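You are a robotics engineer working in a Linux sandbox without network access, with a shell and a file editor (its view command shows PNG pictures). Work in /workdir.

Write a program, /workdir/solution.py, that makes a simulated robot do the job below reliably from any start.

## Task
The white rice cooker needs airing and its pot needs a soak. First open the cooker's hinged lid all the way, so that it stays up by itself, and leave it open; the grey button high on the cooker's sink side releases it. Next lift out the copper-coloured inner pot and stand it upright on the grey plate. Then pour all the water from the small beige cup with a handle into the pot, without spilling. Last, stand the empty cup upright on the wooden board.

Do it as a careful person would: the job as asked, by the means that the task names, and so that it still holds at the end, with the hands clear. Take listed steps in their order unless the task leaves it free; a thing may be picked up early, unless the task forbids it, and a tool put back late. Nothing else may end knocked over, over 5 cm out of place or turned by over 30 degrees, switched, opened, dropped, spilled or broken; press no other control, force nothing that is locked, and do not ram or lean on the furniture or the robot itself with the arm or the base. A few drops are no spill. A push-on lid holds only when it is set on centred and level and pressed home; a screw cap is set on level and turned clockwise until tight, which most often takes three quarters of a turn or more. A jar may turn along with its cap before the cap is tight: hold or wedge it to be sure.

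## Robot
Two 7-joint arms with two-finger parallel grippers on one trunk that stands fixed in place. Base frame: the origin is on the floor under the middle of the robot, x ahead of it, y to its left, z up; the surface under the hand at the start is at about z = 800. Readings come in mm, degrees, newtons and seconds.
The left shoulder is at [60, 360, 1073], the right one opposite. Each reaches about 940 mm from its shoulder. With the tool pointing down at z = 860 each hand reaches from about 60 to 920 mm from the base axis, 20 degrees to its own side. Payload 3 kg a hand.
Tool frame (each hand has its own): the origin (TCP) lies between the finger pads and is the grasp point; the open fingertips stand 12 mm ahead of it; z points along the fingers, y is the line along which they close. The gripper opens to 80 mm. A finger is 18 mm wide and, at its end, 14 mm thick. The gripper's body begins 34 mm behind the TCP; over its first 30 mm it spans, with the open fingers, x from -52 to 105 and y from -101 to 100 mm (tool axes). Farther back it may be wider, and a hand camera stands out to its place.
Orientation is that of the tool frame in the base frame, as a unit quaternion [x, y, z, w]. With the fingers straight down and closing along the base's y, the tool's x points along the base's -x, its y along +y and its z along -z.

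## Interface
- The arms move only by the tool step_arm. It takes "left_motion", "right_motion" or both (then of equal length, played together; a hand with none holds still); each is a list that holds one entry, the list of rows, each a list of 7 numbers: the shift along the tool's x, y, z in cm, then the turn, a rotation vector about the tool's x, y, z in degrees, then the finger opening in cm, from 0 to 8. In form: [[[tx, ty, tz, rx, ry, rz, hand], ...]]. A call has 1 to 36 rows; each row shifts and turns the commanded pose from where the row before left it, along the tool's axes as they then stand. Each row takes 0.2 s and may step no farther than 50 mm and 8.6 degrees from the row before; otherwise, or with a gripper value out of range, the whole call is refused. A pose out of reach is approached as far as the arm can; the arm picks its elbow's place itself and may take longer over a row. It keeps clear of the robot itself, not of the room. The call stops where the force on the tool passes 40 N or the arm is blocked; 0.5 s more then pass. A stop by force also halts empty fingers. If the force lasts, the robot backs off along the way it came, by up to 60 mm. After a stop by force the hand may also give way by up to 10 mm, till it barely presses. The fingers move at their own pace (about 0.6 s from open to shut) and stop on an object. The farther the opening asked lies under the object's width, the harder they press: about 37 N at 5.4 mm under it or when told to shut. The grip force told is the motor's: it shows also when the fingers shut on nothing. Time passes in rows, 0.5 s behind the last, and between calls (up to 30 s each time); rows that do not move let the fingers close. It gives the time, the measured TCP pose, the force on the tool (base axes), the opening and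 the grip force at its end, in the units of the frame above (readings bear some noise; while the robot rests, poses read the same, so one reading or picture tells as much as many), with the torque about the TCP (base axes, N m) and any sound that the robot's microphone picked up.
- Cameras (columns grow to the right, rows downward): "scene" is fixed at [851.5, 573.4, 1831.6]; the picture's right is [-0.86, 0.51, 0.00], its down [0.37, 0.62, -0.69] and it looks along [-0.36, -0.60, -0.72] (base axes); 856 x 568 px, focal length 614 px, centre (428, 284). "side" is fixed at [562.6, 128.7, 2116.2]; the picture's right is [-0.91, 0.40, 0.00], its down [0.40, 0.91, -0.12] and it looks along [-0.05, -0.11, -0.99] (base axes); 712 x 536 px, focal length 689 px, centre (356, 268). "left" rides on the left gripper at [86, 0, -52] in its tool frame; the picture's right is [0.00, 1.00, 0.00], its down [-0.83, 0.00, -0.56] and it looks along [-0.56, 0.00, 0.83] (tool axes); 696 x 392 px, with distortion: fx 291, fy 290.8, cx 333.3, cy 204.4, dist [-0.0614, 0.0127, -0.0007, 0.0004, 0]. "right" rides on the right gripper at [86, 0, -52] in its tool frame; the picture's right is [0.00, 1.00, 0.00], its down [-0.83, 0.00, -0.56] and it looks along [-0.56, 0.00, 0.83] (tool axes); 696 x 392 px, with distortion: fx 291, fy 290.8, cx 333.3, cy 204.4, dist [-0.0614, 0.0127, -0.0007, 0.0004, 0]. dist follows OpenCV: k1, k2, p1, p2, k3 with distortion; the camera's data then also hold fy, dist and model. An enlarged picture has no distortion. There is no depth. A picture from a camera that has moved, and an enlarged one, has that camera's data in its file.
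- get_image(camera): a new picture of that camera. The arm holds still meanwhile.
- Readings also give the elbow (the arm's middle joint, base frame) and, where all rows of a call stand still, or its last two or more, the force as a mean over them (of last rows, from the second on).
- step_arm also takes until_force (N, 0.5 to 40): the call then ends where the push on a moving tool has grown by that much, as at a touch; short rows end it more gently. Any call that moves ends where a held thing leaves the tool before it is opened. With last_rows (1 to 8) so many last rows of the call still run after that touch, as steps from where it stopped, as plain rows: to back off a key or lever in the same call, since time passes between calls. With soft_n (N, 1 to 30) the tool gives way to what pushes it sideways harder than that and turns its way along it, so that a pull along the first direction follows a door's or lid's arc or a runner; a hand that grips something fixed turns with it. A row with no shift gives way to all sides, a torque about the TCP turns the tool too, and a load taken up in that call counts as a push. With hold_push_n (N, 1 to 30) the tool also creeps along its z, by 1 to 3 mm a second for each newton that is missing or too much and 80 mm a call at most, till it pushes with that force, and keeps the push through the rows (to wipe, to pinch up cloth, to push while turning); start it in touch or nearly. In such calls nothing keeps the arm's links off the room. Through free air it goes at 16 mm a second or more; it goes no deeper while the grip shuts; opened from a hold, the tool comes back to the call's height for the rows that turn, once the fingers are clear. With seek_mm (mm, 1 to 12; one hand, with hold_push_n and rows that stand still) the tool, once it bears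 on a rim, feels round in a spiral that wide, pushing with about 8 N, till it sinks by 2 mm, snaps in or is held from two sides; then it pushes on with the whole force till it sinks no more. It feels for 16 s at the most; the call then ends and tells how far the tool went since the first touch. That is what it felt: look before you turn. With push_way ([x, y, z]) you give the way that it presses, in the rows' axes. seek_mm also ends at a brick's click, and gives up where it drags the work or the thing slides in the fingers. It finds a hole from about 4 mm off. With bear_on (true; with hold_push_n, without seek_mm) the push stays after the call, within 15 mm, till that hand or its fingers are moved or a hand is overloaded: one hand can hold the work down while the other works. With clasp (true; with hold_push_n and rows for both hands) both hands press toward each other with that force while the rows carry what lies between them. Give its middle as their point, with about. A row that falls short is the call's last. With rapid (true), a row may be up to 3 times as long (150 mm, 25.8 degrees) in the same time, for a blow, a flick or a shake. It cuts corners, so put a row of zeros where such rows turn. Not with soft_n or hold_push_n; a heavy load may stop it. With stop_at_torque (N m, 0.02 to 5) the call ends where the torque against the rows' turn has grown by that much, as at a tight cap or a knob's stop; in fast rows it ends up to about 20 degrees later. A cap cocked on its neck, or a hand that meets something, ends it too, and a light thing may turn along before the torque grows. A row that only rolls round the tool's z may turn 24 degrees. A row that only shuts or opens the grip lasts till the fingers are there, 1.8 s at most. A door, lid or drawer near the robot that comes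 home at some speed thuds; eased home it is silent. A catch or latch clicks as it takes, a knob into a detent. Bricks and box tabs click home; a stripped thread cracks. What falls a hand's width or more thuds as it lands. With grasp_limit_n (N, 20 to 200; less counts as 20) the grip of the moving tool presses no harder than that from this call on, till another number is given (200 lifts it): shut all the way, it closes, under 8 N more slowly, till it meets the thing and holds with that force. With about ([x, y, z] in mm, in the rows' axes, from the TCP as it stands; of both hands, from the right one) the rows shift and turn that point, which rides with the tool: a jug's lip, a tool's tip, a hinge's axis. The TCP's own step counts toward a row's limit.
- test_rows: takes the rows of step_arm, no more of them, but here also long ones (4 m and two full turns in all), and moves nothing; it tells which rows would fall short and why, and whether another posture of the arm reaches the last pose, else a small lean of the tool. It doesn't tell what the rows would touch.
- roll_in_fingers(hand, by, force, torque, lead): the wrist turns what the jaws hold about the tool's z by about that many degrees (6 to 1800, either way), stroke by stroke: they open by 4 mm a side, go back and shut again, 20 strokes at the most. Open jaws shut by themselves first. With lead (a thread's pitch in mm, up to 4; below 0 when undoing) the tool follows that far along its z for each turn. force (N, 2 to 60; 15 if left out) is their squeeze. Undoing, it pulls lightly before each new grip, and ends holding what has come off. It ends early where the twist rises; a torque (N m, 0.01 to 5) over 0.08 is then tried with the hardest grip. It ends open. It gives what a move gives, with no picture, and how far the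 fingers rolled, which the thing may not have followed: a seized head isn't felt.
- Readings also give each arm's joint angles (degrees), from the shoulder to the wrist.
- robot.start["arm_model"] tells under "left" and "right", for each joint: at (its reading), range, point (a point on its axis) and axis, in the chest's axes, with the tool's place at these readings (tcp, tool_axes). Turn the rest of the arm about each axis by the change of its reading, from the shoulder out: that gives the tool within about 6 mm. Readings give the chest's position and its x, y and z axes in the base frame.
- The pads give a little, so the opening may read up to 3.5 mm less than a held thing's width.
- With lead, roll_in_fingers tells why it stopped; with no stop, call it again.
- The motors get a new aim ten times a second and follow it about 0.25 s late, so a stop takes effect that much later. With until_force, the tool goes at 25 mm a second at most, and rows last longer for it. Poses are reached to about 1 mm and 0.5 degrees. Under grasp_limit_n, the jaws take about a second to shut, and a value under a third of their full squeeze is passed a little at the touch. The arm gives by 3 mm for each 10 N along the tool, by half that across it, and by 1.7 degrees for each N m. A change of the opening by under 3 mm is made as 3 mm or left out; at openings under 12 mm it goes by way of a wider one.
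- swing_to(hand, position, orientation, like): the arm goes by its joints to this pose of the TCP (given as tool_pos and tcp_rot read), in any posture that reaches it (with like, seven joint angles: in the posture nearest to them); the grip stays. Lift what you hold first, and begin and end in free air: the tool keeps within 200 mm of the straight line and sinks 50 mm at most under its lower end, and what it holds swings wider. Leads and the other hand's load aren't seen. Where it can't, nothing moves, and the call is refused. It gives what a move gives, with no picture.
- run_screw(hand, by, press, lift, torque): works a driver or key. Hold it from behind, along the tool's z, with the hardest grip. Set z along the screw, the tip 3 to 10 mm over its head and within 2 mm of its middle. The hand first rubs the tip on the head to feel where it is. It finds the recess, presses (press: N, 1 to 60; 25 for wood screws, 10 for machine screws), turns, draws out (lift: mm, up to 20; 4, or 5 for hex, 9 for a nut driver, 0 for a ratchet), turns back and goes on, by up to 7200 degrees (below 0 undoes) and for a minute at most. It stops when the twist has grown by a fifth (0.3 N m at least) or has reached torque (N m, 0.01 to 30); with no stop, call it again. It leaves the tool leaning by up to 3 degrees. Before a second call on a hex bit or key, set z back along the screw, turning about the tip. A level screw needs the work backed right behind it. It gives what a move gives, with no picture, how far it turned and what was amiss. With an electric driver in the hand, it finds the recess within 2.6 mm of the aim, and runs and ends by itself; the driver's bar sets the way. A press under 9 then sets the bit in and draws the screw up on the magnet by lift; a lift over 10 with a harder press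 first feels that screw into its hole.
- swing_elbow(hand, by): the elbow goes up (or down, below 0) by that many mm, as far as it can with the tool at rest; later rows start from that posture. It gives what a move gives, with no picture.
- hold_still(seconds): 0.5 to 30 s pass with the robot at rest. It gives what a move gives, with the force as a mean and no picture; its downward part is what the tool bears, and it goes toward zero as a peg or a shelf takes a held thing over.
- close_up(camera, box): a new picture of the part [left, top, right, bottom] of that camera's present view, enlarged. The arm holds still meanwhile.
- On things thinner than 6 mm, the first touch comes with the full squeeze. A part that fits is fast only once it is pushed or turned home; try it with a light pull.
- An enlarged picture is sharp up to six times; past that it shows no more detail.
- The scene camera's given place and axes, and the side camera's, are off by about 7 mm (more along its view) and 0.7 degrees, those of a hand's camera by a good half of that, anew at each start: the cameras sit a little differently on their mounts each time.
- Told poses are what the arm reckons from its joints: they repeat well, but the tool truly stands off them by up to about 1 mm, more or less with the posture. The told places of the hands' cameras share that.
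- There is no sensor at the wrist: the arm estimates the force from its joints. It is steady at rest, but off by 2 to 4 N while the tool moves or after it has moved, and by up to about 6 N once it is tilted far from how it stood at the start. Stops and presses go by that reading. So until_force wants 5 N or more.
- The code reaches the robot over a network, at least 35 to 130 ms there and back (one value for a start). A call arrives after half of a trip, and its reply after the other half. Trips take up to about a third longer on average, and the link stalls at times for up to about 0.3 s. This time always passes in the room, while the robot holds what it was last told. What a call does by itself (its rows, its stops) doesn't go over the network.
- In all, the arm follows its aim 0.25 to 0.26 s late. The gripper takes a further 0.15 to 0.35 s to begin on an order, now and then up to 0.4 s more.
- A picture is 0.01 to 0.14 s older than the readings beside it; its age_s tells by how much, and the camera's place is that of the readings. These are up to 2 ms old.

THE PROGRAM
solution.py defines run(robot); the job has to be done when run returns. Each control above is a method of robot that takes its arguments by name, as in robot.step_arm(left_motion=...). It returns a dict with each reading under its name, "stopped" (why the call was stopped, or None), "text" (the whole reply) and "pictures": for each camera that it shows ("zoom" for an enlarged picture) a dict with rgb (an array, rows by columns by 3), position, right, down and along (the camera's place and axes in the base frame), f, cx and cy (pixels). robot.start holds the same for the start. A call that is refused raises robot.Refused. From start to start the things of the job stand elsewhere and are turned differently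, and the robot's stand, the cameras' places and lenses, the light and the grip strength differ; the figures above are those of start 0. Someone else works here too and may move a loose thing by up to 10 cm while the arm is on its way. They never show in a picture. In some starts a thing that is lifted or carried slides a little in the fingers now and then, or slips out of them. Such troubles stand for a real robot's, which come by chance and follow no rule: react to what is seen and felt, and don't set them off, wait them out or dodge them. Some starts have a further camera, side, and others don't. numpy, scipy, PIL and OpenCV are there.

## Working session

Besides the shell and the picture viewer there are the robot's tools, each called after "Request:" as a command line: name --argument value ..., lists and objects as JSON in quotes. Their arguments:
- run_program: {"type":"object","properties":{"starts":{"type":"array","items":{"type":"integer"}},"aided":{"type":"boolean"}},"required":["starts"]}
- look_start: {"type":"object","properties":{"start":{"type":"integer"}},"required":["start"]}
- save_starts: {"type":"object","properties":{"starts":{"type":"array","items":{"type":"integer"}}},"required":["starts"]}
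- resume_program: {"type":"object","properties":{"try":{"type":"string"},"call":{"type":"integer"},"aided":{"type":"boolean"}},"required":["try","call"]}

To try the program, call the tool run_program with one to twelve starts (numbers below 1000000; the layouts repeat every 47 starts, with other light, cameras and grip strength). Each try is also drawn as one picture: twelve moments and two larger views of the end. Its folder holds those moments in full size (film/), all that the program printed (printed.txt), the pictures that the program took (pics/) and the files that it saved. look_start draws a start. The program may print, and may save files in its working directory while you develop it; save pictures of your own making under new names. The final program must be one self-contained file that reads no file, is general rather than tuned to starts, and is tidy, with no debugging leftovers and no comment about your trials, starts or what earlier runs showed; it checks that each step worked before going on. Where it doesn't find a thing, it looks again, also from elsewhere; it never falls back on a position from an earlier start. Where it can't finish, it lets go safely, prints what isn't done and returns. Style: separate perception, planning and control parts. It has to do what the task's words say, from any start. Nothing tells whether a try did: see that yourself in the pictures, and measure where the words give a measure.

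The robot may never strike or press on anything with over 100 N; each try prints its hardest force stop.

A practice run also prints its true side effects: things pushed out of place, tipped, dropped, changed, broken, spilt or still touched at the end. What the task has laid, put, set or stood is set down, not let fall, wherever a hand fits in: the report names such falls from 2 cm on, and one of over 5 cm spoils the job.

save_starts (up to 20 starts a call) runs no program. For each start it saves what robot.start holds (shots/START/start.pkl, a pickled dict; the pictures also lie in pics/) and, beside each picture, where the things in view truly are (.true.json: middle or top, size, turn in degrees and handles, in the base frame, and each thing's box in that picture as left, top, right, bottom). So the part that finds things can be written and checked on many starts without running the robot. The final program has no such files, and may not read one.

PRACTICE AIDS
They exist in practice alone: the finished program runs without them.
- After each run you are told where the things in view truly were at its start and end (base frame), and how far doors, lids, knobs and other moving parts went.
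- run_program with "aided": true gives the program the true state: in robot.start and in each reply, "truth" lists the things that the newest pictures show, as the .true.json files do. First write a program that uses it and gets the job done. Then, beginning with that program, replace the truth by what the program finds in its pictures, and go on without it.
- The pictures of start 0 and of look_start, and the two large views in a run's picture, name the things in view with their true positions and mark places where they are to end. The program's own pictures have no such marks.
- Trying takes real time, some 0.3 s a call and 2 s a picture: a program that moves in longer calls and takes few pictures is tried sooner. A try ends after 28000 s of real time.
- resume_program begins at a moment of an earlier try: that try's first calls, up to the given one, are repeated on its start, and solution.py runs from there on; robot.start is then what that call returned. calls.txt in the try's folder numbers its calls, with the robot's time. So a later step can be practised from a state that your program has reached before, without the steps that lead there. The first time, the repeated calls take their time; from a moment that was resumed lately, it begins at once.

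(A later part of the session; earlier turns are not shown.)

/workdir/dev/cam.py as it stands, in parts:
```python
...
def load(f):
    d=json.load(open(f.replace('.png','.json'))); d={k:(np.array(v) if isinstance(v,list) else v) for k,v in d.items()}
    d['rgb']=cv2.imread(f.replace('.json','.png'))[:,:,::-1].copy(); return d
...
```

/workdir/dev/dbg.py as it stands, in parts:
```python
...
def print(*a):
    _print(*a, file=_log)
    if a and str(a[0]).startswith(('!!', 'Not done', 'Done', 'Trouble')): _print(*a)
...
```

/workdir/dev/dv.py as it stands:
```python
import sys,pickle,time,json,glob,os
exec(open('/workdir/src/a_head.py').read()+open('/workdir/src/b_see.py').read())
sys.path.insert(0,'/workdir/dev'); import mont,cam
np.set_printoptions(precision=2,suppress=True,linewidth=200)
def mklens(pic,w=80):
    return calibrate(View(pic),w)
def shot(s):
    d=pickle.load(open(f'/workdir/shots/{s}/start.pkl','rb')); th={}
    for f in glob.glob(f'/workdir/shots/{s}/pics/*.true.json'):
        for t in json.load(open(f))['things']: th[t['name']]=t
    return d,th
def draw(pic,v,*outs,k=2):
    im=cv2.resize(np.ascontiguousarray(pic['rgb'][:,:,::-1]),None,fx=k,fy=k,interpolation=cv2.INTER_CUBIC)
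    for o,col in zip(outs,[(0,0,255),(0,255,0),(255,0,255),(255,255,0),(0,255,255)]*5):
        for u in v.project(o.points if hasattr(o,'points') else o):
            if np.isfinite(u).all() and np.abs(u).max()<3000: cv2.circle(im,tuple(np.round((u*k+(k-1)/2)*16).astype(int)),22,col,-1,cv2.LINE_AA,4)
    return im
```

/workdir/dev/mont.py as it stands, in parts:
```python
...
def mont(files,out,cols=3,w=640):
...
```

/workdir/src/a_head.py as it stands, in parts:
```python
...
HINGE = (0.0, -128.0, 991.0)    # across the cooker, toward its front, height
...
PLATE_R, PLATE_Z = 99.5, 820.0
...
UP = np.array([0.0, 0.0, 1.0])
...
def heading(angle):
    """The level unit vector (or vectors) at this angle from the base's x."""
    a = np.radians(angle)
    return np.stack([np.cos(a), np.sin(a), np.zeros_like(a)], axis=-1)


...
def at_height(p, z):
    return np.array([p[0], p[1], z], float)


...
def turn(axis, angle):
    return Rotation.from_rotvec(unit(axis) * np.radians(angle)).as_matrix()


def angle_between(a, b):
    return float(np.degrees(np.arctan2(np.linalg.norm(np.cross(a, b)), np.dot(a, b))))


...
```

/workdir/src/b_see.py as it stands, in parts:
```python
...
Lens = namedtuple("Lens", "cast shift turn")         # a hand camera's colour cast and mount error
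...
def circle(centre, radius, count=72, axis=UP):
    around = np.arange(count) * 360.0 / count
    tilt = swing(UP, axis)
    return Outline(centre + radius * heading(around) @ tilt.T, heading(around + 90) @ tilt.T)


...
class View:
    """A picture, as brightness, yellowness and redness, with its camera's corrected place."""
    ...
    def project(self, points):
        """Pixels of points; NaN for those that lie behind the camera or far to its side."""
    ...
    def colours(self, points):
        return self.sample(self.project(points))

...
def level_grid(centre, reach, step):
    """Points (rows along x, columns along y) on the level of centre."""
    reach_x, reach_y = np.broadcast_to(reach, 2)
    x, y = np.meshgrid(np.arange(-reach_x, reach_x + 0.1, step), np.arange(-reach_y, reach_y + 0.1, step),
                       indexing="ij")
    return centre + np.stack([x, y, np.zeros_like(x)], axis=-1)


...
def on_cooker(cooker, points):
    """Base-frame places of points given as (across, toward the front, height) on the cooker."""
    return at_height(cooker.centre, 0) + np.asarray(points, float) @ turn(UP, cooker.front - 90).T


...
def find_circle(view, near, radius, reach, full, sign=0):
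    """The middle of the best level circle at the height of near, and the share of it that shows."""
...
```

Request:
run_program --starts '[13,15,16,18,19]' --aided true

```text
start 13: the program ran to its end; ended at 177 s after 88 calls; force stops 0; side effects: none; picture: runs/023_start13/film.png
truly, at the start (base frame, mm): rice cooker lid middle [817.0, 110.0, 1016.0], turned to 1.5 degrees (shut 0.0, open 86.0); side plate middle [417.0, 312.0, 810.0], turned -2.0 degrees; cup middle [333.0, 111.0, 834.0], turned 65.0 degrees; wooden board middle [592.0, -276.0, 806.0], turned 43.0 degrees
truly, at the end (base frame, mm): rice cooker lid middle [839.0, -29.0, 1121.0], turned to 86.0 degrees (shut 0.0, open 86.0); inner pot middle [415.0, 311.0, 870.0], turned 131.0 degrees; side plate middle [416.0, 311.0, 810.0], turned -3.0 degrees; cup middle [586.0, -257.0, 846.0], turned 74.0 degrees; wooden board middle [592.0, -276.0, 806.0], turned 43.0 degrees
truly, parts that move: rice cooker lid turns from 0 (shut) to 86 (open) degrees: 1.5 at the start, 1.5 to 86 on the way, 86 at the end; lid release button slides from 0 (shut) to 5 (open) mm: -0 at the start, -0 to 2.2 on the way, -0 at the end; cook lever slides from 0 (shut) to 14 (open) mm: -0 at the start, -0 to -0 on the way, -0 at the end; tap knob turns from 0 (shut) to 180 (open) degrees: 0 at the start, 0 to 0 on the way, 0 at the end; soap pump slides from 0 (shut) to 16 (open) mm: -0 at the start, -0 to -0 on the way, -0 at the end; right soap box clip turns from 0 (shut) to 90 (open) degrees: 60 at the start, 60 to 60 on the way, 60 at the end; stove knob turns from 0 (shut) to 160 (open) degrees: 0 at the start, 0 to 0 on the way, 0 at the end; pot sensor slides from 0 (shut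) to 5 (open) mm: -0 at the start, -0 to -0 on the way, -0 at the end

start 15: the program ran to its end; ended at 184 s after 89 calls; force stops 0; side effects: none; picture: runs/023_start15/film.png
truly, at the start (base frame, mm): rice cooker lid middle [817.0, 110.0, 1016.0], turned to 1.5 degrees (shut 0.0, open 86.0); side plate middle [453.0, 368.0, 810.0], turned 170.0 degrees; cup middle [444.0, -293.0, 834.0], turned 9.0 degrees; wooden board middle [623.0, -293.0, 806.0], turned -91.0 degrees
truly, at the end (base frame, mm): rice cooker lid middle [839.0, -29.0, 1121.0], turned to 86.0 degrees (shut 0.0, open 86.0); inner pot middle [450.0, 366.0, 870.0], turned 132.0 degrees; side plate middle [453.0, 367.0, 810.0], turned 169.0 degrees; cup middle [604.0, -288.0, 846.0], turned -168.0 degrees; wooden board middle [623.0, -293.0, 806.0], turned -91.0 degrees
truly, parts that move: rice cooker lid turns from 0 (shut) to 86 (open) degrees: 1.5 at the start, 1.5 to 86 on the way, 86 at the end; lid release button slides from 0 (shut) to 5 (open) mm: -0 at the start, -0 to 2.9 on the way, -0 at the end; cook lever slides from 0 (shut) to 14 (open) mm: -0 at the start, -0 to -0 on the way, -0 at the end; tap knob turns from 0 (shut) to 180 (open) degrees: 0 at the start, 0 to 0 on the way, 0 at the end; soap pump slides from 0 (shut) to 16 (open) mm: -0 at the start, -0 to -0 on the way, -0 at the end; right soap box clip turns from 0 (shut) to 90 (open) degrees: 60 at the start, 60 to 60 on the way, 60 at the end; stove knob turns from 0 (shut) to 160 (open) degrees: 0 at the start, 0 to 0 on the way, 0 at the end

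start 16: the program ran to its end; ended at 185 s after 89 calls; force stops 0; side effects: none; picture: runs/023_start16/film.png
truly, at the start (base frame, mm): rice cooker lid middle [767.0, 160.0, 1016.0], turned to 1.5 degrees (shut 0.0, open 86.0); side plate middle [334.0, 143.0, 810.0], turned -6.0 degrees; cup middle [299.0, -38.0, 834.0], turned 13.0 degrees; wooden board middle [551.0, -291.0, 809.0], turned 120.0 degrees
truly, at the end (base frame, mm): rice cooker lid middle [789.0, 21.0, 1121.0], turned to 86.0 degrees (shut 0.0, open 86.0); inner pot middle [335.0, 143.0, 870.0], turned 117.0 degrees; side plate middle [335.0, 143.0, 810.0], turned -7.0 degrees; cup middle [559.0, -280.0, 849.0], turned 51.0 degrees; wooden board middle [551.0, -291.0, 809.0], turned 120.0 degrees
truly, parts that move: rice cooker lid turns from 0 (shut) to 86 (open) degrees: 1.5 at the start, 1.5 to 86 on the way, 86 at the end; lid release button slides from 0 (shut) to 5 (open) mm: -0 at the start, -0 to 2.4 on the way, -0 at the end; cook lever slides from 0 (shut) to 14 (open) mm: -0 at the start, -0 to -0 on the way, -0 at the end; soap pump slides from 0 (shut) to 16 (open) mm: -0 at the start, -0 to -0 on the way, -0 at the end; left soap box clip turns from 0 (shut) to 90 (open) degrees: 60 at the start, 60 to 60 on the way, 60 at the end; right soap box clip turns from 0 (shut) to 90 (open) degrees: 60 at the start, 60 to 60 on the way, 60 at the end; stove knob turns from 0 (shut) to 160 (open) degrees: 0 at the start, 0 to 0 on the way, 0 at the end

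start 18: the program ran to its end; ended at 177 s after 87 calls; force stops 0; side effects: none; picture: runs/023_start18/film.png
truly, at the start (base frame, mm): rice cooker lid middle [817.0, 110.0, 1016.0], turned to 1.5 degrees (shut 0.0, open 86.0); side plate middle [368.0, 110.0, 810.0], turned -24.0 degrees; cup middle [419.0, -122.0, 834.0], turned -4.0 degrees; wooden board middle [449.0, -340.0, 806.0], turned -112.0 degrees
truly, at the end (base frame, mm): rice cooker lid middle [839.0, -29.0, 1121.0], turned to 86.0 degrees (shut 0.0, open 86.0); inner pot middle [371.0, 108.0, 871.0], turned -33.0 degrees; side plate middle [368.0, 108.0, 810.0], turned -22.0 degrees; cup middle [460.0, -347.0, 846.0], turned -30.0 degrees; wooden board middle [449.0, -340.0, 806.0], turned -112.0 degrees
truly, parts that move: rice cooker lid turns from 0 (shut) to 86 (open) degrees: 1.5 at the start, 1.5 to 86 on the way, 86 at the end; lid release button slides from 0 (shut) to 5 (open) mm: -0 at the start, -0 to 4.9 on the way, -0 at the end; cook lever slides from 0 (shut) to 14 (open) mm: -0 at the start, -0 to -0 on the way, -0 at the end; soap pump slides from 0 (shut) to 16 (open) mm: -0 at the start, -0 to -0 on the way, -0 at the end; left soap box clip turns from 0 (shut) to 90 (open) degrees: 60 at the start, 60 to 60 on the way, 60 at the end; right soap box clip turns from 0 (shut) to 90 (open) degrees: 60 at the start, 60 to 60 on the way, 60 at the end; stove knob turns from 0 (shut) to 160 (open) degrees: 0 at the start, 0 to 0 on the way, 0 at the end; pot sensor slides from 0 (shut) to 5 (open) mm: -0 at the start, -0 to -0 on the way, -0 at the end

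start 19: the program ran to its end; ended at 182 s after 88 calls; force stops 0; side effects: none; picture: runs/023_start19/film.png
truly, at the start (base frame, mm): rice cooker lid middle [817.0, 110.0, 1016.0], turned to 1.5 degrees (shut 0.0, open 86.0); side plate middle [369.0, 145.0, 810.0], turned -71.0 degrees; cup middle [371.0, -232.0, 834.0], turned 72.0 degrees; wooden board middle [612.0, -353.0, 809.0], turned -91.0 degrees
truly, at the end (base frame, mm): rice cooker lid middle [839.0, -29.0, 1121.0], turned to 86.0 degrees (shut 0.0, open 86.0); inner pot middle [368.0, 143.0, 871.0], turned 116.0 degrees; side plate middle [369.0, 145.0, 810.0], turned -71.0 degrees; cup middle [624.0, -361.0, 850.0], turned -41.0 degrees; wooden board middle [611.0, -353.0, 809.0], turned -91.0 degrees
truly, parts that move: rice cooker lid turns from 0 (shut) to 86 (open) degrees: 1.5 at the start, 1.5 to 86 on the way, 86 at the end; lid release button slides from 0 (shut) to 5 (open) mm: -0 at the start, -0 to 2.4 on the way, -0 at the end; cook lever slides from 0 (shut) to 14 (open) mm: -0 at the start, -0 to -0 on the way, -0 at the end; soap pump slides from 0 (shut) to 16 (open) mm: -0 at the start, -0 to -0 on the way, -0 at the end; left soap box clip turns from 0 (shut) to 90 (open) degrees: 60 at the start, 60 to 60 on the way, 60 at the end; right soap box clip turns from 0 (shut) to 90 (open) degrees: 60 at the start, 60 to 60 on the way, 60 at the end; stove knob turns from 0 (shut) to 160 (open) degrees: 0 at the start, 0 to 0 on the way, 0 at the end
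```

```bash
cd /workdir && cat > dev/hist.py <<'E'
import pickle,glob,sys,re
import numpy as np
for d in sys.argv[1:]:
    last={};out=[]
    for f in sorted(glob.glob(d+'/see_*.pkl')):
        t=pickle.load(open(f,'rb'))['truth']
        for k in ('cup','side plate','wooden board','rice cooker'):
            if k in t:
                c=np.array(t[k]['centre'])
                if k in last and np.linalg.norm(c-last[k])>6 and abs(c[2]-last[k][2])<3 and c[2]<900 and not(k=='cup' and c[2]>840): out.append((f.split('see_')[1][:-4],k,last[k].tolist(),c.tolist()))
                last[k]=c
    print(d,out)
E
python3 dev/hist.py runs/02[0-3]*; for d in runs/022_* runs/023_*; do echo $d $(grep -B1 BAD $d/log.txt | grep SEE | awk '{print $2":"$3":"$5}'); done; grep -h "w6[0-9]\.\|w[23]\.[0-9] " runs/022_start7/log.txt | cut -c1-50 | awk '{printf "%s ", $0}' | grep -o "w[0-9.]*" | tr '\n' ' '
```

```text
runs/020_start1 []
runs/021_start0 []
runs/021_start2 []
runs/021_start3 []
runs/021_start4 []
runs/021_start5 [('18_find_board', 'side plate', [325.0, 202.0, 810.0], [321.0, 196.0, 810.0])]
runs/021_start6 []
runs/022_start10 []
runs/022_start11 []
runs/022_start12 []
runs/022_start3 []
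runs/022_start4 []
runs/022_start7 []
runs/022_start8 []
runs/022_start9 []
runs/023_start13 []
runs/023_start15 []
runs/023_start16 []
runs/023_start18 []
runs/023_start19 []
runs/022_start10 4:find_cup:([715.0, 13:find_plate:None 18:find_board:None 19:find_board:None
runs/022_start11 4:find_cup:([743.0, 13:find_plate:None
runs/022_start12 7:find_lid_angle:40.0 13:find_plate:None 18:find_board:([386.5, 19:find_board:None
runs/022_start3 4:find_cup:None 13:find_plate:None 19:find_board:None
runs/022_start4 7:find_lid_angle:38.0 13:find_plate:None 17:find_resting_pot:None 18:find_board:None
runs/022_start7 13:find_plate:None
runs/022_start8
runs/022_start9 4:find_cup:([713.0, 7:find_lid_angle:42.0 13:find_plate:None
runs/023_start13 13:find_plate:None
runs/023_start15 13:find_plate:None
runs/023_start16 13:find_plate:None
runs/023_start18 4:find_cup:None 7:find_lid_angle:58.0 13:find_plate:None 17:find_resting_pot:None 18:find_board:None
runs/023_start19 13:find_plate:None 18:find_board:None 19:find_board:([611.9,
w3.0 w3.0 w3.0 w3.0 w3.0 w3.0 w3.0 w68.3 w68.3 w68.3 w67.6 w67.6 w67.4 w67.4 w67.4 w67.4 
```

```bash
cd /workdir && cat >> dev/dv.py <<'E'

NT=dict(Cooker=Cooker,Pot=Pot,Cup=Cup,Board=Board)
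def unp(x): return NT[x[0]](*x[1]) if isinstance(x,tuple) and len(x)==2 and isinstance(x[0],str) else x
def loadsee(f):
    d=pickle.load(open(f,'rb')); d['args']=[unp(a) for a in d['args']]; d['result']=unp(d['result']); d['f']=f.replace('runs/','').replace('.pkl','').replace('/see','').replace('start','s')
    d['view']=View(d['picture'],d['lens'] and Lens(*d['lens'])); return d
def sees(name,pat='runs/0*'):
    for f in sorted(glob.glob(f'{pat}/see_*_{name}.pkl')): yield loadsee(f)
def tcup(d):
    t=d['truth']['cup']; c=np.array(t['centre']); return at_height(c-15*heading(t['yaw']),c[2]+34)
def crop(d,p,r,size=200,label=True):
    u=d['view'].project(p); im=np.ascontiguousarray(d['picture']['rgb'][:,:,::-1])
    c=cv2.resize(cv2.getRectSubPix(im,(2*r,2*r),tuple(map(float,np.nan_to_num(u)))),(size,size),interpolation=cv2.INTER_CUBIC)
    if label: cv2.putText(c,d['f'][:11],(2,12),0,0.45,(0,0,255),1)
    return c
E
cat > dev/t4.py <<'E'
exec(open('/workdir/dev/dv.py').read())
ims=[]
for d in sees('find_cup','runs/02*'):
    if np.ndim(d['args'][1])==0: continue
    v=d['view']; rim=tcup(d)
    ring=v.colours(circle(rim,33,48).points); 
    loc=v.colours(level_grid(at_height(rim,800),150,4)).reshape(-1,3); loc=loc[np.isfinite(loc[:,0])]
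    white=loc[(loc[:,1]>np.percentile(loc[:,1],55))&(loc[:,0]>np.percentile(loc[:,0],60))]
    print(d['f'],'cast',v.cast,'ring',np.nanmedian(ring,axis=0),'white',np.median(white,axis=0),d['result'] and d['result'].rim-rim)
    ims.append(crop(d,rim,45))
mont.mont(ims,'out/a.png',7,200)
E
python3 dev/t4.py
```

```text
020_s1_04_find_cup cast [ 5.24 -0.01 -0.02] ring [-0.38  0.08  0.03] white [0.02 0.   0.  ] None
021_s0_04_find_cup cast [5.44 0.04 0.02] ring [-0.37  0.06  0.03] white [-0.08  0.    0.  ] [-2.5  -6.01  0.  ]
021_s2_04_find_cup cast [ 5.13 -0.   -0.01] ring [-0.45  0.06  0.03] white [-0.12  0.    0.  ] [-3.73 -5.18  0.  ]
021_s4_04_find_cup cast [5.35 0.   0.01] ring [-0.51  0.09  0.04] white [0.01 0.01 0.  ] [-3.39 -0.56  0.  ]
021_s5_04_find_cup cast [ 5.13 -0.05 -0.04] ring [-0.44  0.07  0.03] white [-0.  0.  0.] [-5.63 -1.31  0.  ]
021_s6_04_find_cup cast [5.4  0.06 0.04] ring [-0.37  0.08  0.03] white [-0.    0.01  0.01] None
022_s10_04_find_cup cast [5.24 0.04 0.01] ring [-0.37  0.07  0.02] white [0.06 0.01 0.  ] [305.21 687.42   0.  ]
022_s11_04_find_cup cast [5.15 0.06 0.03] ring [-0.13  0.08  0.03] white [0.18 0.01 0.  ] [403.23 570.68   0.  ]
022_s12_04_find_cup cast [5.16 0.09 0.05] ring [-0.25  0.07  0.03] white [ 0.04  0.   -0.  ] [ 0.93 -1.92  0.  ]
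022_s3_04_find_cup cast [ 5.21 -0.03 -0.03] ring [-0.39  0.07  0.02] white [-0.09 -0.   -0.  ] None
022_s4_04_find_cup cast [5.35 0.   0.01] ring [-0.51  0.09  0.04] white [0.02 0.01 0.  ] [-3.89 -0.56  0.  ]
022_s7_04_find_cup cast [ 5.21  0.02 -0.02] ring [-0.29  0.06  0.02] white [ 0.03  0.   -0.  ] [-2.96 -4.05  0.  ]
022_s8_04_find_cup cast [5.26 0.09 0.06] ring [-0.44  0.11  0.04] white [-0.  0.  0.] [ 2.7 -0.9  0. ]
022_s9_04_find_cup cast [5.1  0.11 0.04] ring [-0.34  0.07  0.02] white [0.01 0.   0.  ] [358.82 479.15   0.  ]
023_s13_04_find_cup cast [5.22 0.09 0.02] ring [-0.34  0.08  0.03] white [0.08 0.   0.  ] [2.84 0.59 0.  ]
023_s15_04_find_cup cast [5.03 0.07 0.02] ring [-0.49  0.11  0.04] white [-0.  0.  0.] [-3.18 -3.15  0.  ]
023_s16_04_find_cup cast [5.32 0.06 0.01] ring [-0.43  0.08  0.03] white [-0.01  0.    0.  ] [-0.88 -0.63  0.  ]
023_s18_04_find_cup cast [5.4  0.   0.01] ring [-0.27  0.06  0.03] white [0.08 0.   0.  ] None
023_s19_04_find_cup cast [5.25 0.02 0.01] ring [-0.35  0.09  0.04] white [0.1 0.  0. ] [-0.36  2.27  0.  ]
```

View /workdir/out/a.png

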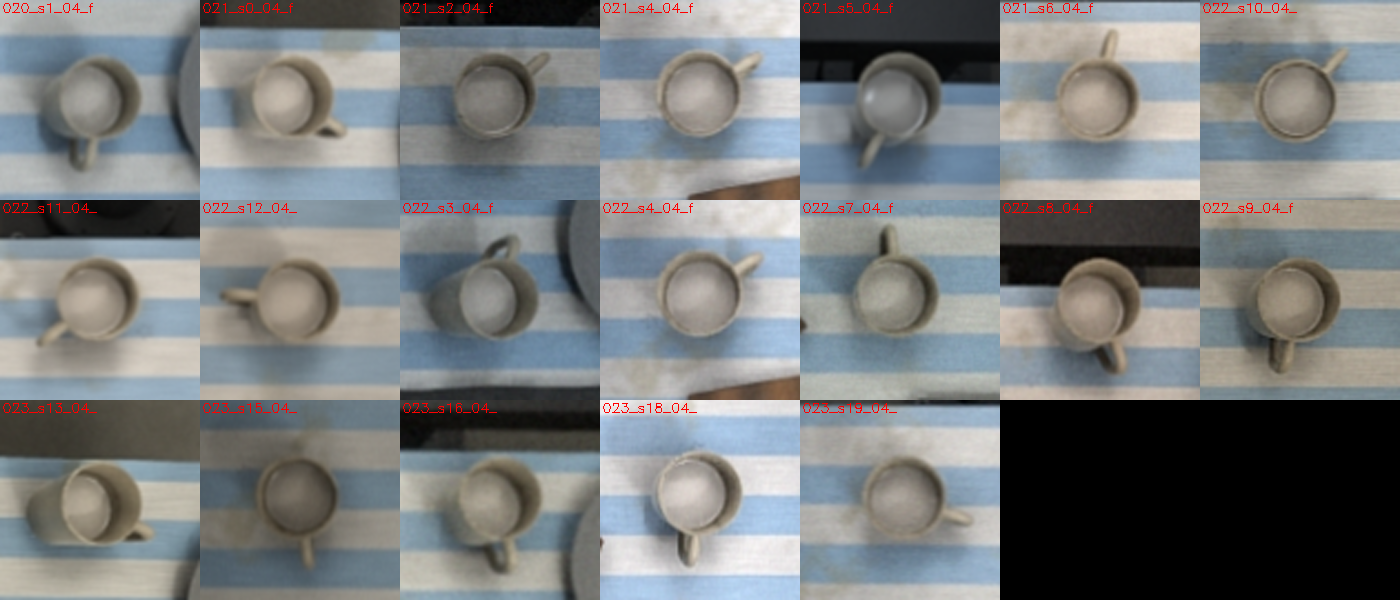

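```bash
cd /workdir && grep -c click runs/022_*/log.txt runs/023_*/log.txt | tr '\n' ' '; cat > dev/t5.py <<'E'
exec(open('/workdir/dev/dv.py').read())
ims=[]
for d in list(sees('find_lid_angle','runs/02*'))[::2]:
    v=d['view']; ck=d['args'][0]
    hinge, axis = on_cooker(ck, HINGE), heading(ck.front - 90)
    u,n=np.meshgrid(np.arange(-140,140,1.0),np.arange(160,-160,-1.0))
    P=on_cooker(ck,np.stack([u,n,np.full_like(u,992)],-1))
    P=hinge+(P-hinge)@turn(axis,84.5).T
    px=v.project(P).astype(np.float32)
    im=cv2.remap(np.ascontiguousarray(d['picture']['rgb'][:,:,::-1]),np.nan_to_num(px,nan=-9),None,cv2.INTER_LINEAR)
    for r in (80,100): cv2.circle(im,(140,160),r,(0,0,255),1)
    ims.append(im)
mont.mont(ims,'out/a.png',5,280)
ims=[]
for r in sorted(glob.glob('runs/02[1-3]*')):
    f=sorted(glob.glob(r+'/pics/*right.png'))
    if len(f)>=12: ims.append(f[-2])
mont.mont(ims,'out/b.png',4,420)
E
python3 dev/t5.py
```

```text
runs/022_start10/log.txt:1 runs/022_start11/log.txt:1 runs/022_start12/log.txt:1 runs/022_start3/log.txt:1 runs/022_start4/log.txt:1 runs/022_start7/log.txt:1 runs/022_start8/log.txt:1 runs/022_start9/log.txt:1 runs/023_start13/log.txt:1 runs/023_start15/log.txt:1 runs/023_start16/log.txt:1 runs/023_start18/log.txt:1 runs/023_start19/log.txt:1 
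```

View /workdir/out/a.png

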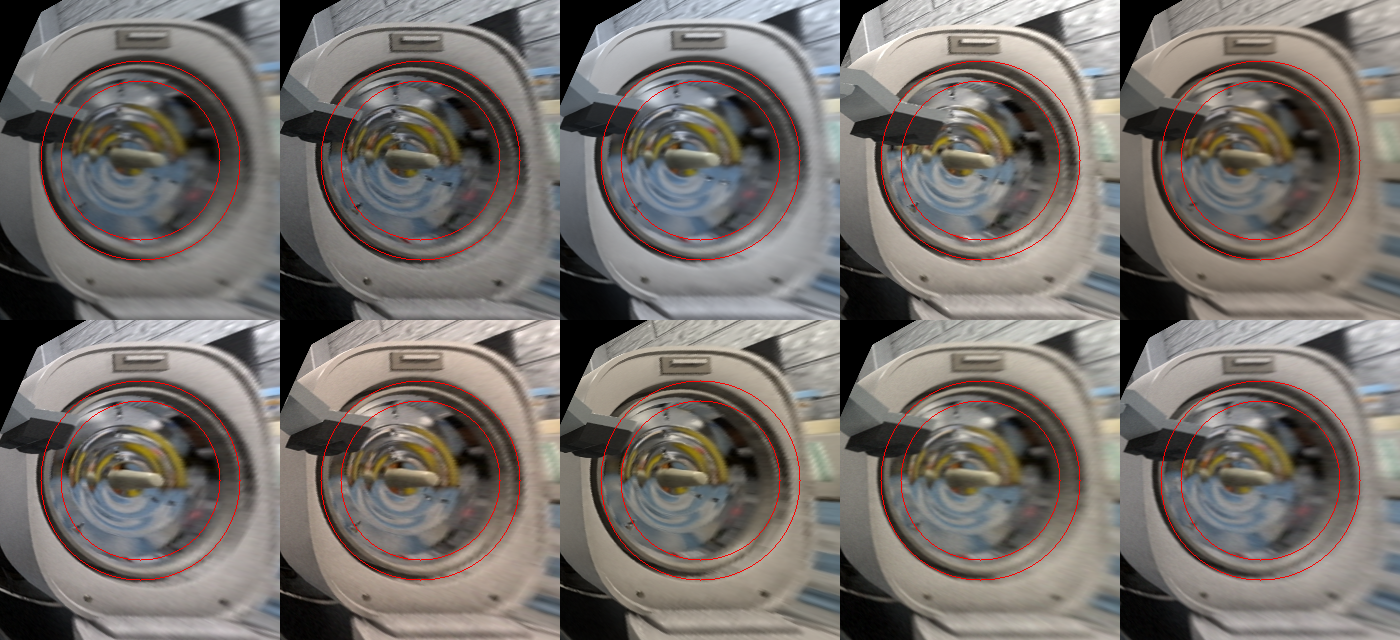

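View /workdir/out/b.png

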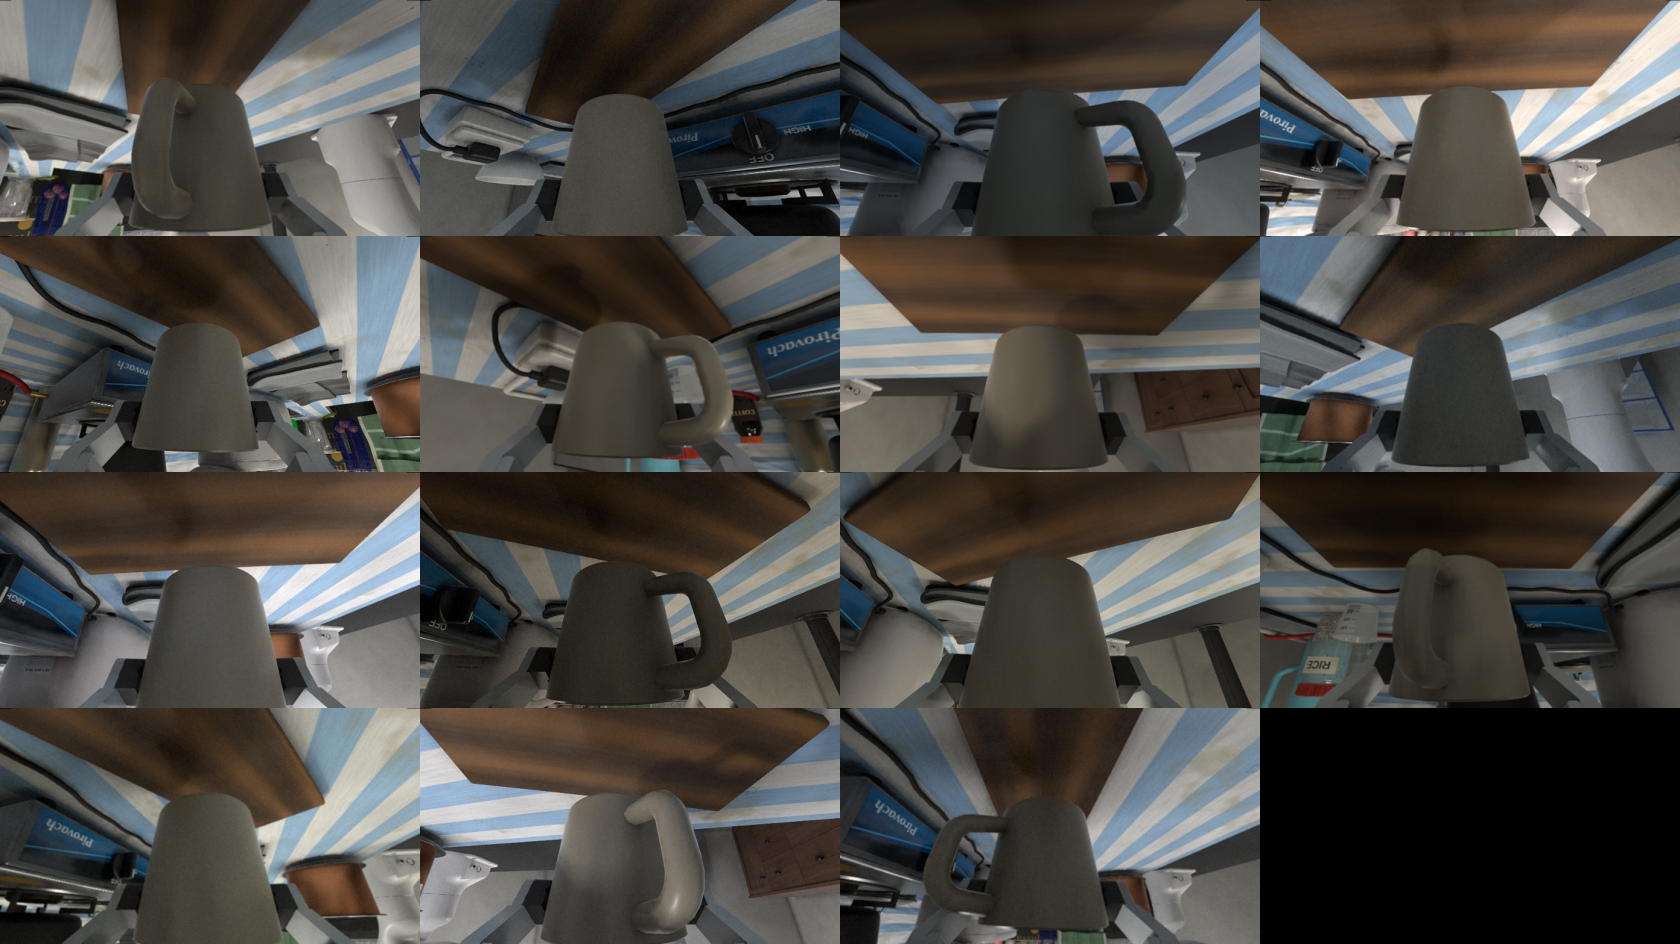

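```bash
cd /workdir && cat > dev/t6.py <<'E'
exec(open('/workdir/dev/dv.py').read())
print('cup inside')
for d in sees('find_cup','runs/02*'):
    if d['args'][1] not in (130,60): continue
    v=d['view']; rim=tcup(d)
    if d['result']: rim=d['result'].rim
    m=np.nanmedian(v.colours(level_grid(rim-55*UP,9,2)).reshape(-1,3),axis=0); r=np.nanmedian(v.colours(circle(rim,33.3).points),axis=0)
    print(d['f'][:11],d['args'][1],m,r,m-r, end=' | ' if d['args'][1]==130 else '\n')
print('\nplate')
for d in sees('find_plate','runs/02*'):
    v=d['view']; c=at_height(d['truth']['side plate']['centre'],PLATE_Z)
    c2,share=find_circle(v,c,PLATE_R,6,0.12)
    ins=v.colours(np.vstack([circle(c2, r).points for r in (35, 60, 85)])); ins=ins[np.isfinite(ins[:,0])]
    g=np.abs(ins[:,1:]).max(axis=1)<0.09
    print(d['f'][:11],(c2-c)[:2],'%.2f grey %.2f'%(share,g.mean()),np.percentile(ins[g,0],[10,50,90]),np.median(ins[g,1:],axis=0), end=' | ' if np.ndim(d['args'][1]) else '\n')
print('\nheld')
for d in sees('find_held_pot','runs/02*'):
    t=d['truth']['inner pot']; p=d['result']
    print(d['f'][:11],(p.rim-60*p.axis-t['centre']).round(0),'%.0f/%d'%(angle_between(p.axis,UP),t['tilt']),end=' | ' if t['centre'][0]>600 else '\n')
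E
python3 dev/t6.py
```

```text
cup inside
020_s1_15_f 130 [-0.09  0.05  0.03] [-0.3   0.11  0.04] [ 0.21 -0.06 -0.01] | 020_s1_20_f 60 [-1.65  0.15  0.07] [-0.68  0.15  0.06] [-0.97 -0.    0.01]
021_s0_15_f 130 [-0.13  0.05  0.03] [-0.35  0.11  0.04] [ 0.22 -0.06 -0.01] | 021_s0_20_f 60 [-1.56  0.13  0.07] [-0.73  0.16  0.06] [-0.83 -0.03  0.  ]
021_s2_15_f 130 [0.06 0.05 0.03] [-0.16  0.13  0.05] [ 0.22 -0.08 -0.02] | 021_s2_20_f 60 [-1.27  0.12  0.06] [-0.58  0.15  0.06] [-0.69 -0.03  0.  ]
021_s5_15_f 130 [-0.12  0.05  0.03] [-0.33  0.12  0.05] [ 0.22 -0.07 -0.01] | 021_s5_20_f 60 [-1.68  0.15  0.08] [-0.72  0.14  0.06] [-0.96  0.01  0.02]
021_s6_15_f 130 [-0.1   0.06  0.04] [-0.23  0.12  0.04] [ 0.14 -0.06 -0.  ] | 021_s6_20_f 60 [-1.49  0.18  0.1 ] [-0.46  0.15  0.06] [-1.03  0.03  0.03]
022_s10_15_ 130 [-0.12  0.05  0.03] [-0.35  0.12  0.05] [ 0.23 -0.06 -0.01] | 022_s10_20_ 60 [-1.56  0.15  0.07] [-0.71  0.15  0.06] [-0.85 -0.    0.01]
022_s11_15_ 130 [-0.01  0.05  0.03] [-0.21  0.13  0.05] [ 0.2  -0.07 -0.01] | 022_s11_20_ 60 [-1.24  0.14  0.08] [-0.41  0.15  0.06] [-0.82 -0.01  0.02]
022_s12_15_ 130 [-0.11  0.05  0.03] [-0.35  0.12  0.04] [ 0.24 -0.07 -0.01] | 022_s12_20_ 60 [-1.55  0.18  0.09] [-0.54  0.15  0.06] [-1.01  0.03  0.03]
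022_s3_15_f 130 [-0.13  0.04  0.03] [-0.34  0.11  0.04] [ 0.21 -0.06 -0.01] | 022_s3_20_f 60 [-1.69  0.15  0.08] [-0.71  0.14  0.06] [-0.98  0.01  0.02]
022_s4_15_f 130 [-0.09  0.05  0.03] [-0.34  0.12  0.05] [ 0.25 -0.07 -0.01] | 022_s4_20_f 60 [-1.53  0.15  0.07] [-0.63  0.16  0.06] [-0.89 -0.01  0.01]
022_s7_15_f 130 [-0.11  0.05  0.03] [-0.31  0.11  0.04] [ 0.19 -0.06 -0.01] | 022_s9_15_f 130 [-0.09  0.05  0.03] [-0.3   0.12  0.04] [ 0.22 -0.07 -0.01] | 022_s9_20_f 60 [-1.76  0.15  0.07] [-0.79  0.13  0.05] [-0.97  0.02  0.02]
023_s13_15_ 130 [-0.09  0.05  0.03] [-0.27  0.13  0.04] [ 0.18 -0.08 -0.01] | 023_s13_20_ 60 [-1.66  0.15  0.08] [-0.73  0.14  0.06] [-0.93  0.01  0.02]
023_s15_15_ 130 [-0.26  0.07  0.04] [-0.35  0.13  0.05] [ 0.09 -0.06 -0.01] | 023_s15_20_ 60 [-1.59  0.17  0.08] [-0.58  0.15  0.06] [-1.01  0.02  0.02]
023_s16_15_ 130 [-0.16  0.06  0.03] [-0.33  0.12  0.04] [ 0.17 -0.07 -0.01] | 023_s16_20_ 60 [-1.6   0.16  0.08] [-0.59  0.15  0.06] [-1.    0.01  0.02]
023_s18_15_ 130 [-0.12  0.05  0.03] [-0.33  0.11  0.04] [ 0.2  -0.07 -0.01] | 023_s18_20_ 60 [-1.62  0.16  0.09] [-0.57  0.15  0.06] [-1.04  0.02  0.02]
023_s19_15_ 130 [-0.25  0.06  0.04] [-0.3   0.11  0.04] [ 0.06 -0.05 -0.  ] | 023_s19_20_ 60 [-1.58  0.15  0.08] [-0.64  0.14  0.06] [-0.94  0.01  0.02]

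plate
020_s1_11_f [-2.63 -0.18] 0.97 grey 1.00 [-0.73 -0.66 -0.56] [-0.02 -0.01] | 020_s1_13_f [-2.07  0.85] 0.59 grey 0.65 [-1.1  -0.85 -0.74] [-0.02 -0.01]
021_s0_11_f [-1.82 -7.17] 0.92 grey 1.00 [-0.75 -0.58 -0.52] [-0.02 -0.01] | 021_s0_13_f [-2.07 -3.38] 0.50 grey 0.63 [-1.17 -0.95 -0.77] [-0.02 -0.01]
021_s2_11_f [-3.67 -8.26] 0.85 grey 1.00 [-0.5  -0.42 -0.38] [-0.03 -0.01] | 021_s2_13_f [-2.95 -4.48] 0.59 grey 0.63 [-1.03 -0.78 -0.58] [-0.02 -0.01]
021_s5_11_f [-6.99  2.03] 0.87 grey 1.00 [-0.64 -0.51 -0.41] [-0.03 -0.01] | 021_s5_13_f [-5.56  0.27] 0.62 grey 0.70 [-1.01 -0.69 -0.56] [-0.03 -0.01]
021_s6_11_f [-2.76 -1.16] 0.81 grey 1.00 [-0.58 -0.5  -0.47] [-0.01 -0.  ] | 021_s6_13_f [ 0.95 -1.02] 0.63 grey 0.66 [-0.94 -0.63 -0.55] [-0.02 -0.01]
022_s10_11_ [ 1.06 -7.05] 0.96 grey 1.00 [-0.58 -0.52 -0.4 ] [-0.02 -0.01] | 022_s10_13_ [ 0.46 -2.64] 0.54 grey 0.58 [-1.08 -0.78 -0.59] [-0.02 -0.01]
022_s11_11_ [-4.52 -2.37] 0.79 grey 1.00 [-0.66 -0.57 -0.52] [-0.02 -0.01] | 022_s11_13_ [-1.72 -0.11] 0.64 grey 0.63 [-0.98 -0.65 -0.52] [-0.02 -0.01]
022_s12_11_ [ 0.55 -1.24] 0.94 grey 1.00 [-0.63 -0.47 -0.41] [-0.02 -0.01] | 022_s12_13_ [-0.2  -0.57] 0.66 grey 0.66 [-1.01 -0.81 -0.6 ] [-0.02 -0.01]
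022_s3_11_f [-2.71  0.67] 0.93 grey 1.00 [-0.65 -0.54 -0.5 ] [-0.03 -0.02] | 022_s3_13_f [-0.02 -0.23] 0.75 grey 0.64 [-1.13 -0.88 -0.67] [-0.03 -0.01]
022_s4_11_f [-7.09  0.69] 0.86 grey 1.00 [-0.63 -0.57 -0.47] [-0.02 -0.01] | 022_s4_13_f [-4.49 -0.1 ] 0.54 grey 0.70 [-0.99 -0.69 -0.55] [-0.03 -0.01]
022_s7_11_f [-7.63  0.19] 0.77 grey 1.00 [-0.51 -0.47 -0.43] [-0.02 -0.01] | 022_s7_13_f [-2.38 -0.41] 0.65 grey 0.62 [-1.29 -0.92 -0.61] [-0.02 -0.01]
022_s9_11_f [ 0.19 -1.27] 0.89 grey 1.00 [-0.49 -0.43 -0.39] [-0.02 -0.01] | 022_s9_13_f [-0.49 -8.82] 0.34 grey 0.67 [-1.08 -0.87 -0.62] [-0.02 -0.01]
023_s13_11_ [5.28 2.29] 0.88 grey 1.00 [-0.45 -0.38 -0.35] [-0.02 -0.01] | 023_s13_13_ [-1.21  0.79] 0.67 grey 0.68 [-0.96 -0.71 -0.5 ] [-0.02 -0.01]
023_s15_11_ [-2.26 -8.27] 0.90 grey 1.00 [-0.52 -0.48 -0.44] [-0.02 -0.01] | 023_s15_13_ [-0.96  0.79] 0.61 grey 0.60 [-1.21 -0.94 -0.7 ] [-0.02 -0.  ]
023_s16_11_ [-1.66  2.64] 0.87 grey 1.00 [-0.71 -0.64 -0.58] [-0.02 -0.01] | 023_s16_13_ [0.23 1.85] 0.57 grey 0.65 [-1.15 -0.83 -0.67] [-0.02 -0.01]
023_s18_11_ [-7.34  1.41] 0.91 grey 1.00 [-0.74 -0.64 -0.57] [-0.03 -0.01] | 023_s18_13_ [-5.09  0.62] 0.63 grey 0.64 [-1.24 -0.94 -0.77] [-0.03 -0.01]
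023_s19_11_ [0.7  5.61] 0.83 grey 1.00 [-0.64 -0.56 -0.48] [-0.03 -0.01] | 023_s19_13_ [-2.72  1.55] 0.53 grey 0.68 [-1.03 -0.77 -0.68] [-0.03 -0.01]

held
020_s1_09_f [-1.  3. -1.] 5/4 | 020_s1_10_f [-1.  3. -2.] 7/6 | 020_s1_12_f [ 3. -5.  1.] 2/1
021_s0_09_f [-0. -0. -3.] 6/5 | 021_s0_10_f [-0. -0. -3.] 7/5 | 021_s0_12_f [-2.  0. -7.] 4/2
021_s2_09_f [-1.  2. -1.] 6/5 | 021_s2_10_f [-1.  2. -3.] 7/6 | 021_s2_12_f [-1. -1. -5.] 3/2
021_s5_09_f [-0.  2. -2.] 4/4 | 021_s5_10_f [-1.  2. -3.] 7/6 | 021_s5_12_f [ 3. -5.  1.] 2/1
021_s6_09_f [ 1.  1. -0.] 2/2 | 021_s6_10_f [ 0. -0. -1.] 6/4 | 021_s6_12_f [ 1.  1. -2.] 3/1
022_s10_09_ [ 1. -0. -2.] 5/4 | 022_s10_10_ [-1.  1. -2.] 7/5 | 022_s10_12_ [ 1. -3. -8.] 4/1
022_s11_09_ [ 0. -0. -1.] 4/4 | 022_s11_10_ [-0. -0. -1.] 6/5 | 022_s11_12_ [-2.  3. -2.] 3/1
022_s12_09_ [ 0.  0. -1.] 5/4 | 022_s12_10_ [-1.  1. -1.] 7/6 | 022_s12_12_ [-1. -2. -6.] 5/2
022_s3_09_f [ 1.  1. -1.] 5/4 | 022_s3_10_f [-2.  1.  0.] 7/6 | 022_s3_12_f [ 0. -2. -6.] 5/1
022_s4_09_f [ 1.  2. -2.] 4/4 | 022_s4_10_f [-0.  1. -2.] 7/6 | 022_s4_12_f [-1. -3.  0.] 1/1
022_s7_09_f [-1.  2. -1.] 6/5 | 022_s7_10_f [-1.  2. -1.] 7/6 | 022_s7_12_f [-1.  1. -4.] 3/2
022_s8_09_f [ 0.  1. -0.] 5/4 | 022_s9_09_f [ 1.  0. -1.] 5/4 | 022_s9_10_f [-1. -1. -1.] 6/5 | 022_s9_12_f [ 2.  1. -2.] 2/1
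023_s13_09_ [ 1. -2.  1.] 5/4 | 023_s13_10_ [-0. -1.  1.] 5/5 | 023_s13_12_ [ 1.  0. -1.] 1/1
023_s15_09_ [-0.  2. -1.] 6/5 | 023_s15_10_ [-2.  1.  1.] 8/7 | 023_s15_12_ [ 2.  2. -1.] 2/1
023_s16_09_ [ 2.  1. -1.] 4/4 | 023_s16_10_ [-1.  1.  1.] 7/6 | 023_s16_12_ [-1.  1. -2.] 2/1
023_s18_09_ [ 1.  3. -1.] 4/4 | 023_s18_10_ [-2.  3. -1.] 7/6 | 023_s18_12_ [-4.  3. -2.] 1/1
023_s19_09_ [3. 0. 1.] 4/4 | 023_s19_10_ [-1.  1.  1.] 7/6 | 023_s19_12_ [1. 2. 1.] 2/2
```

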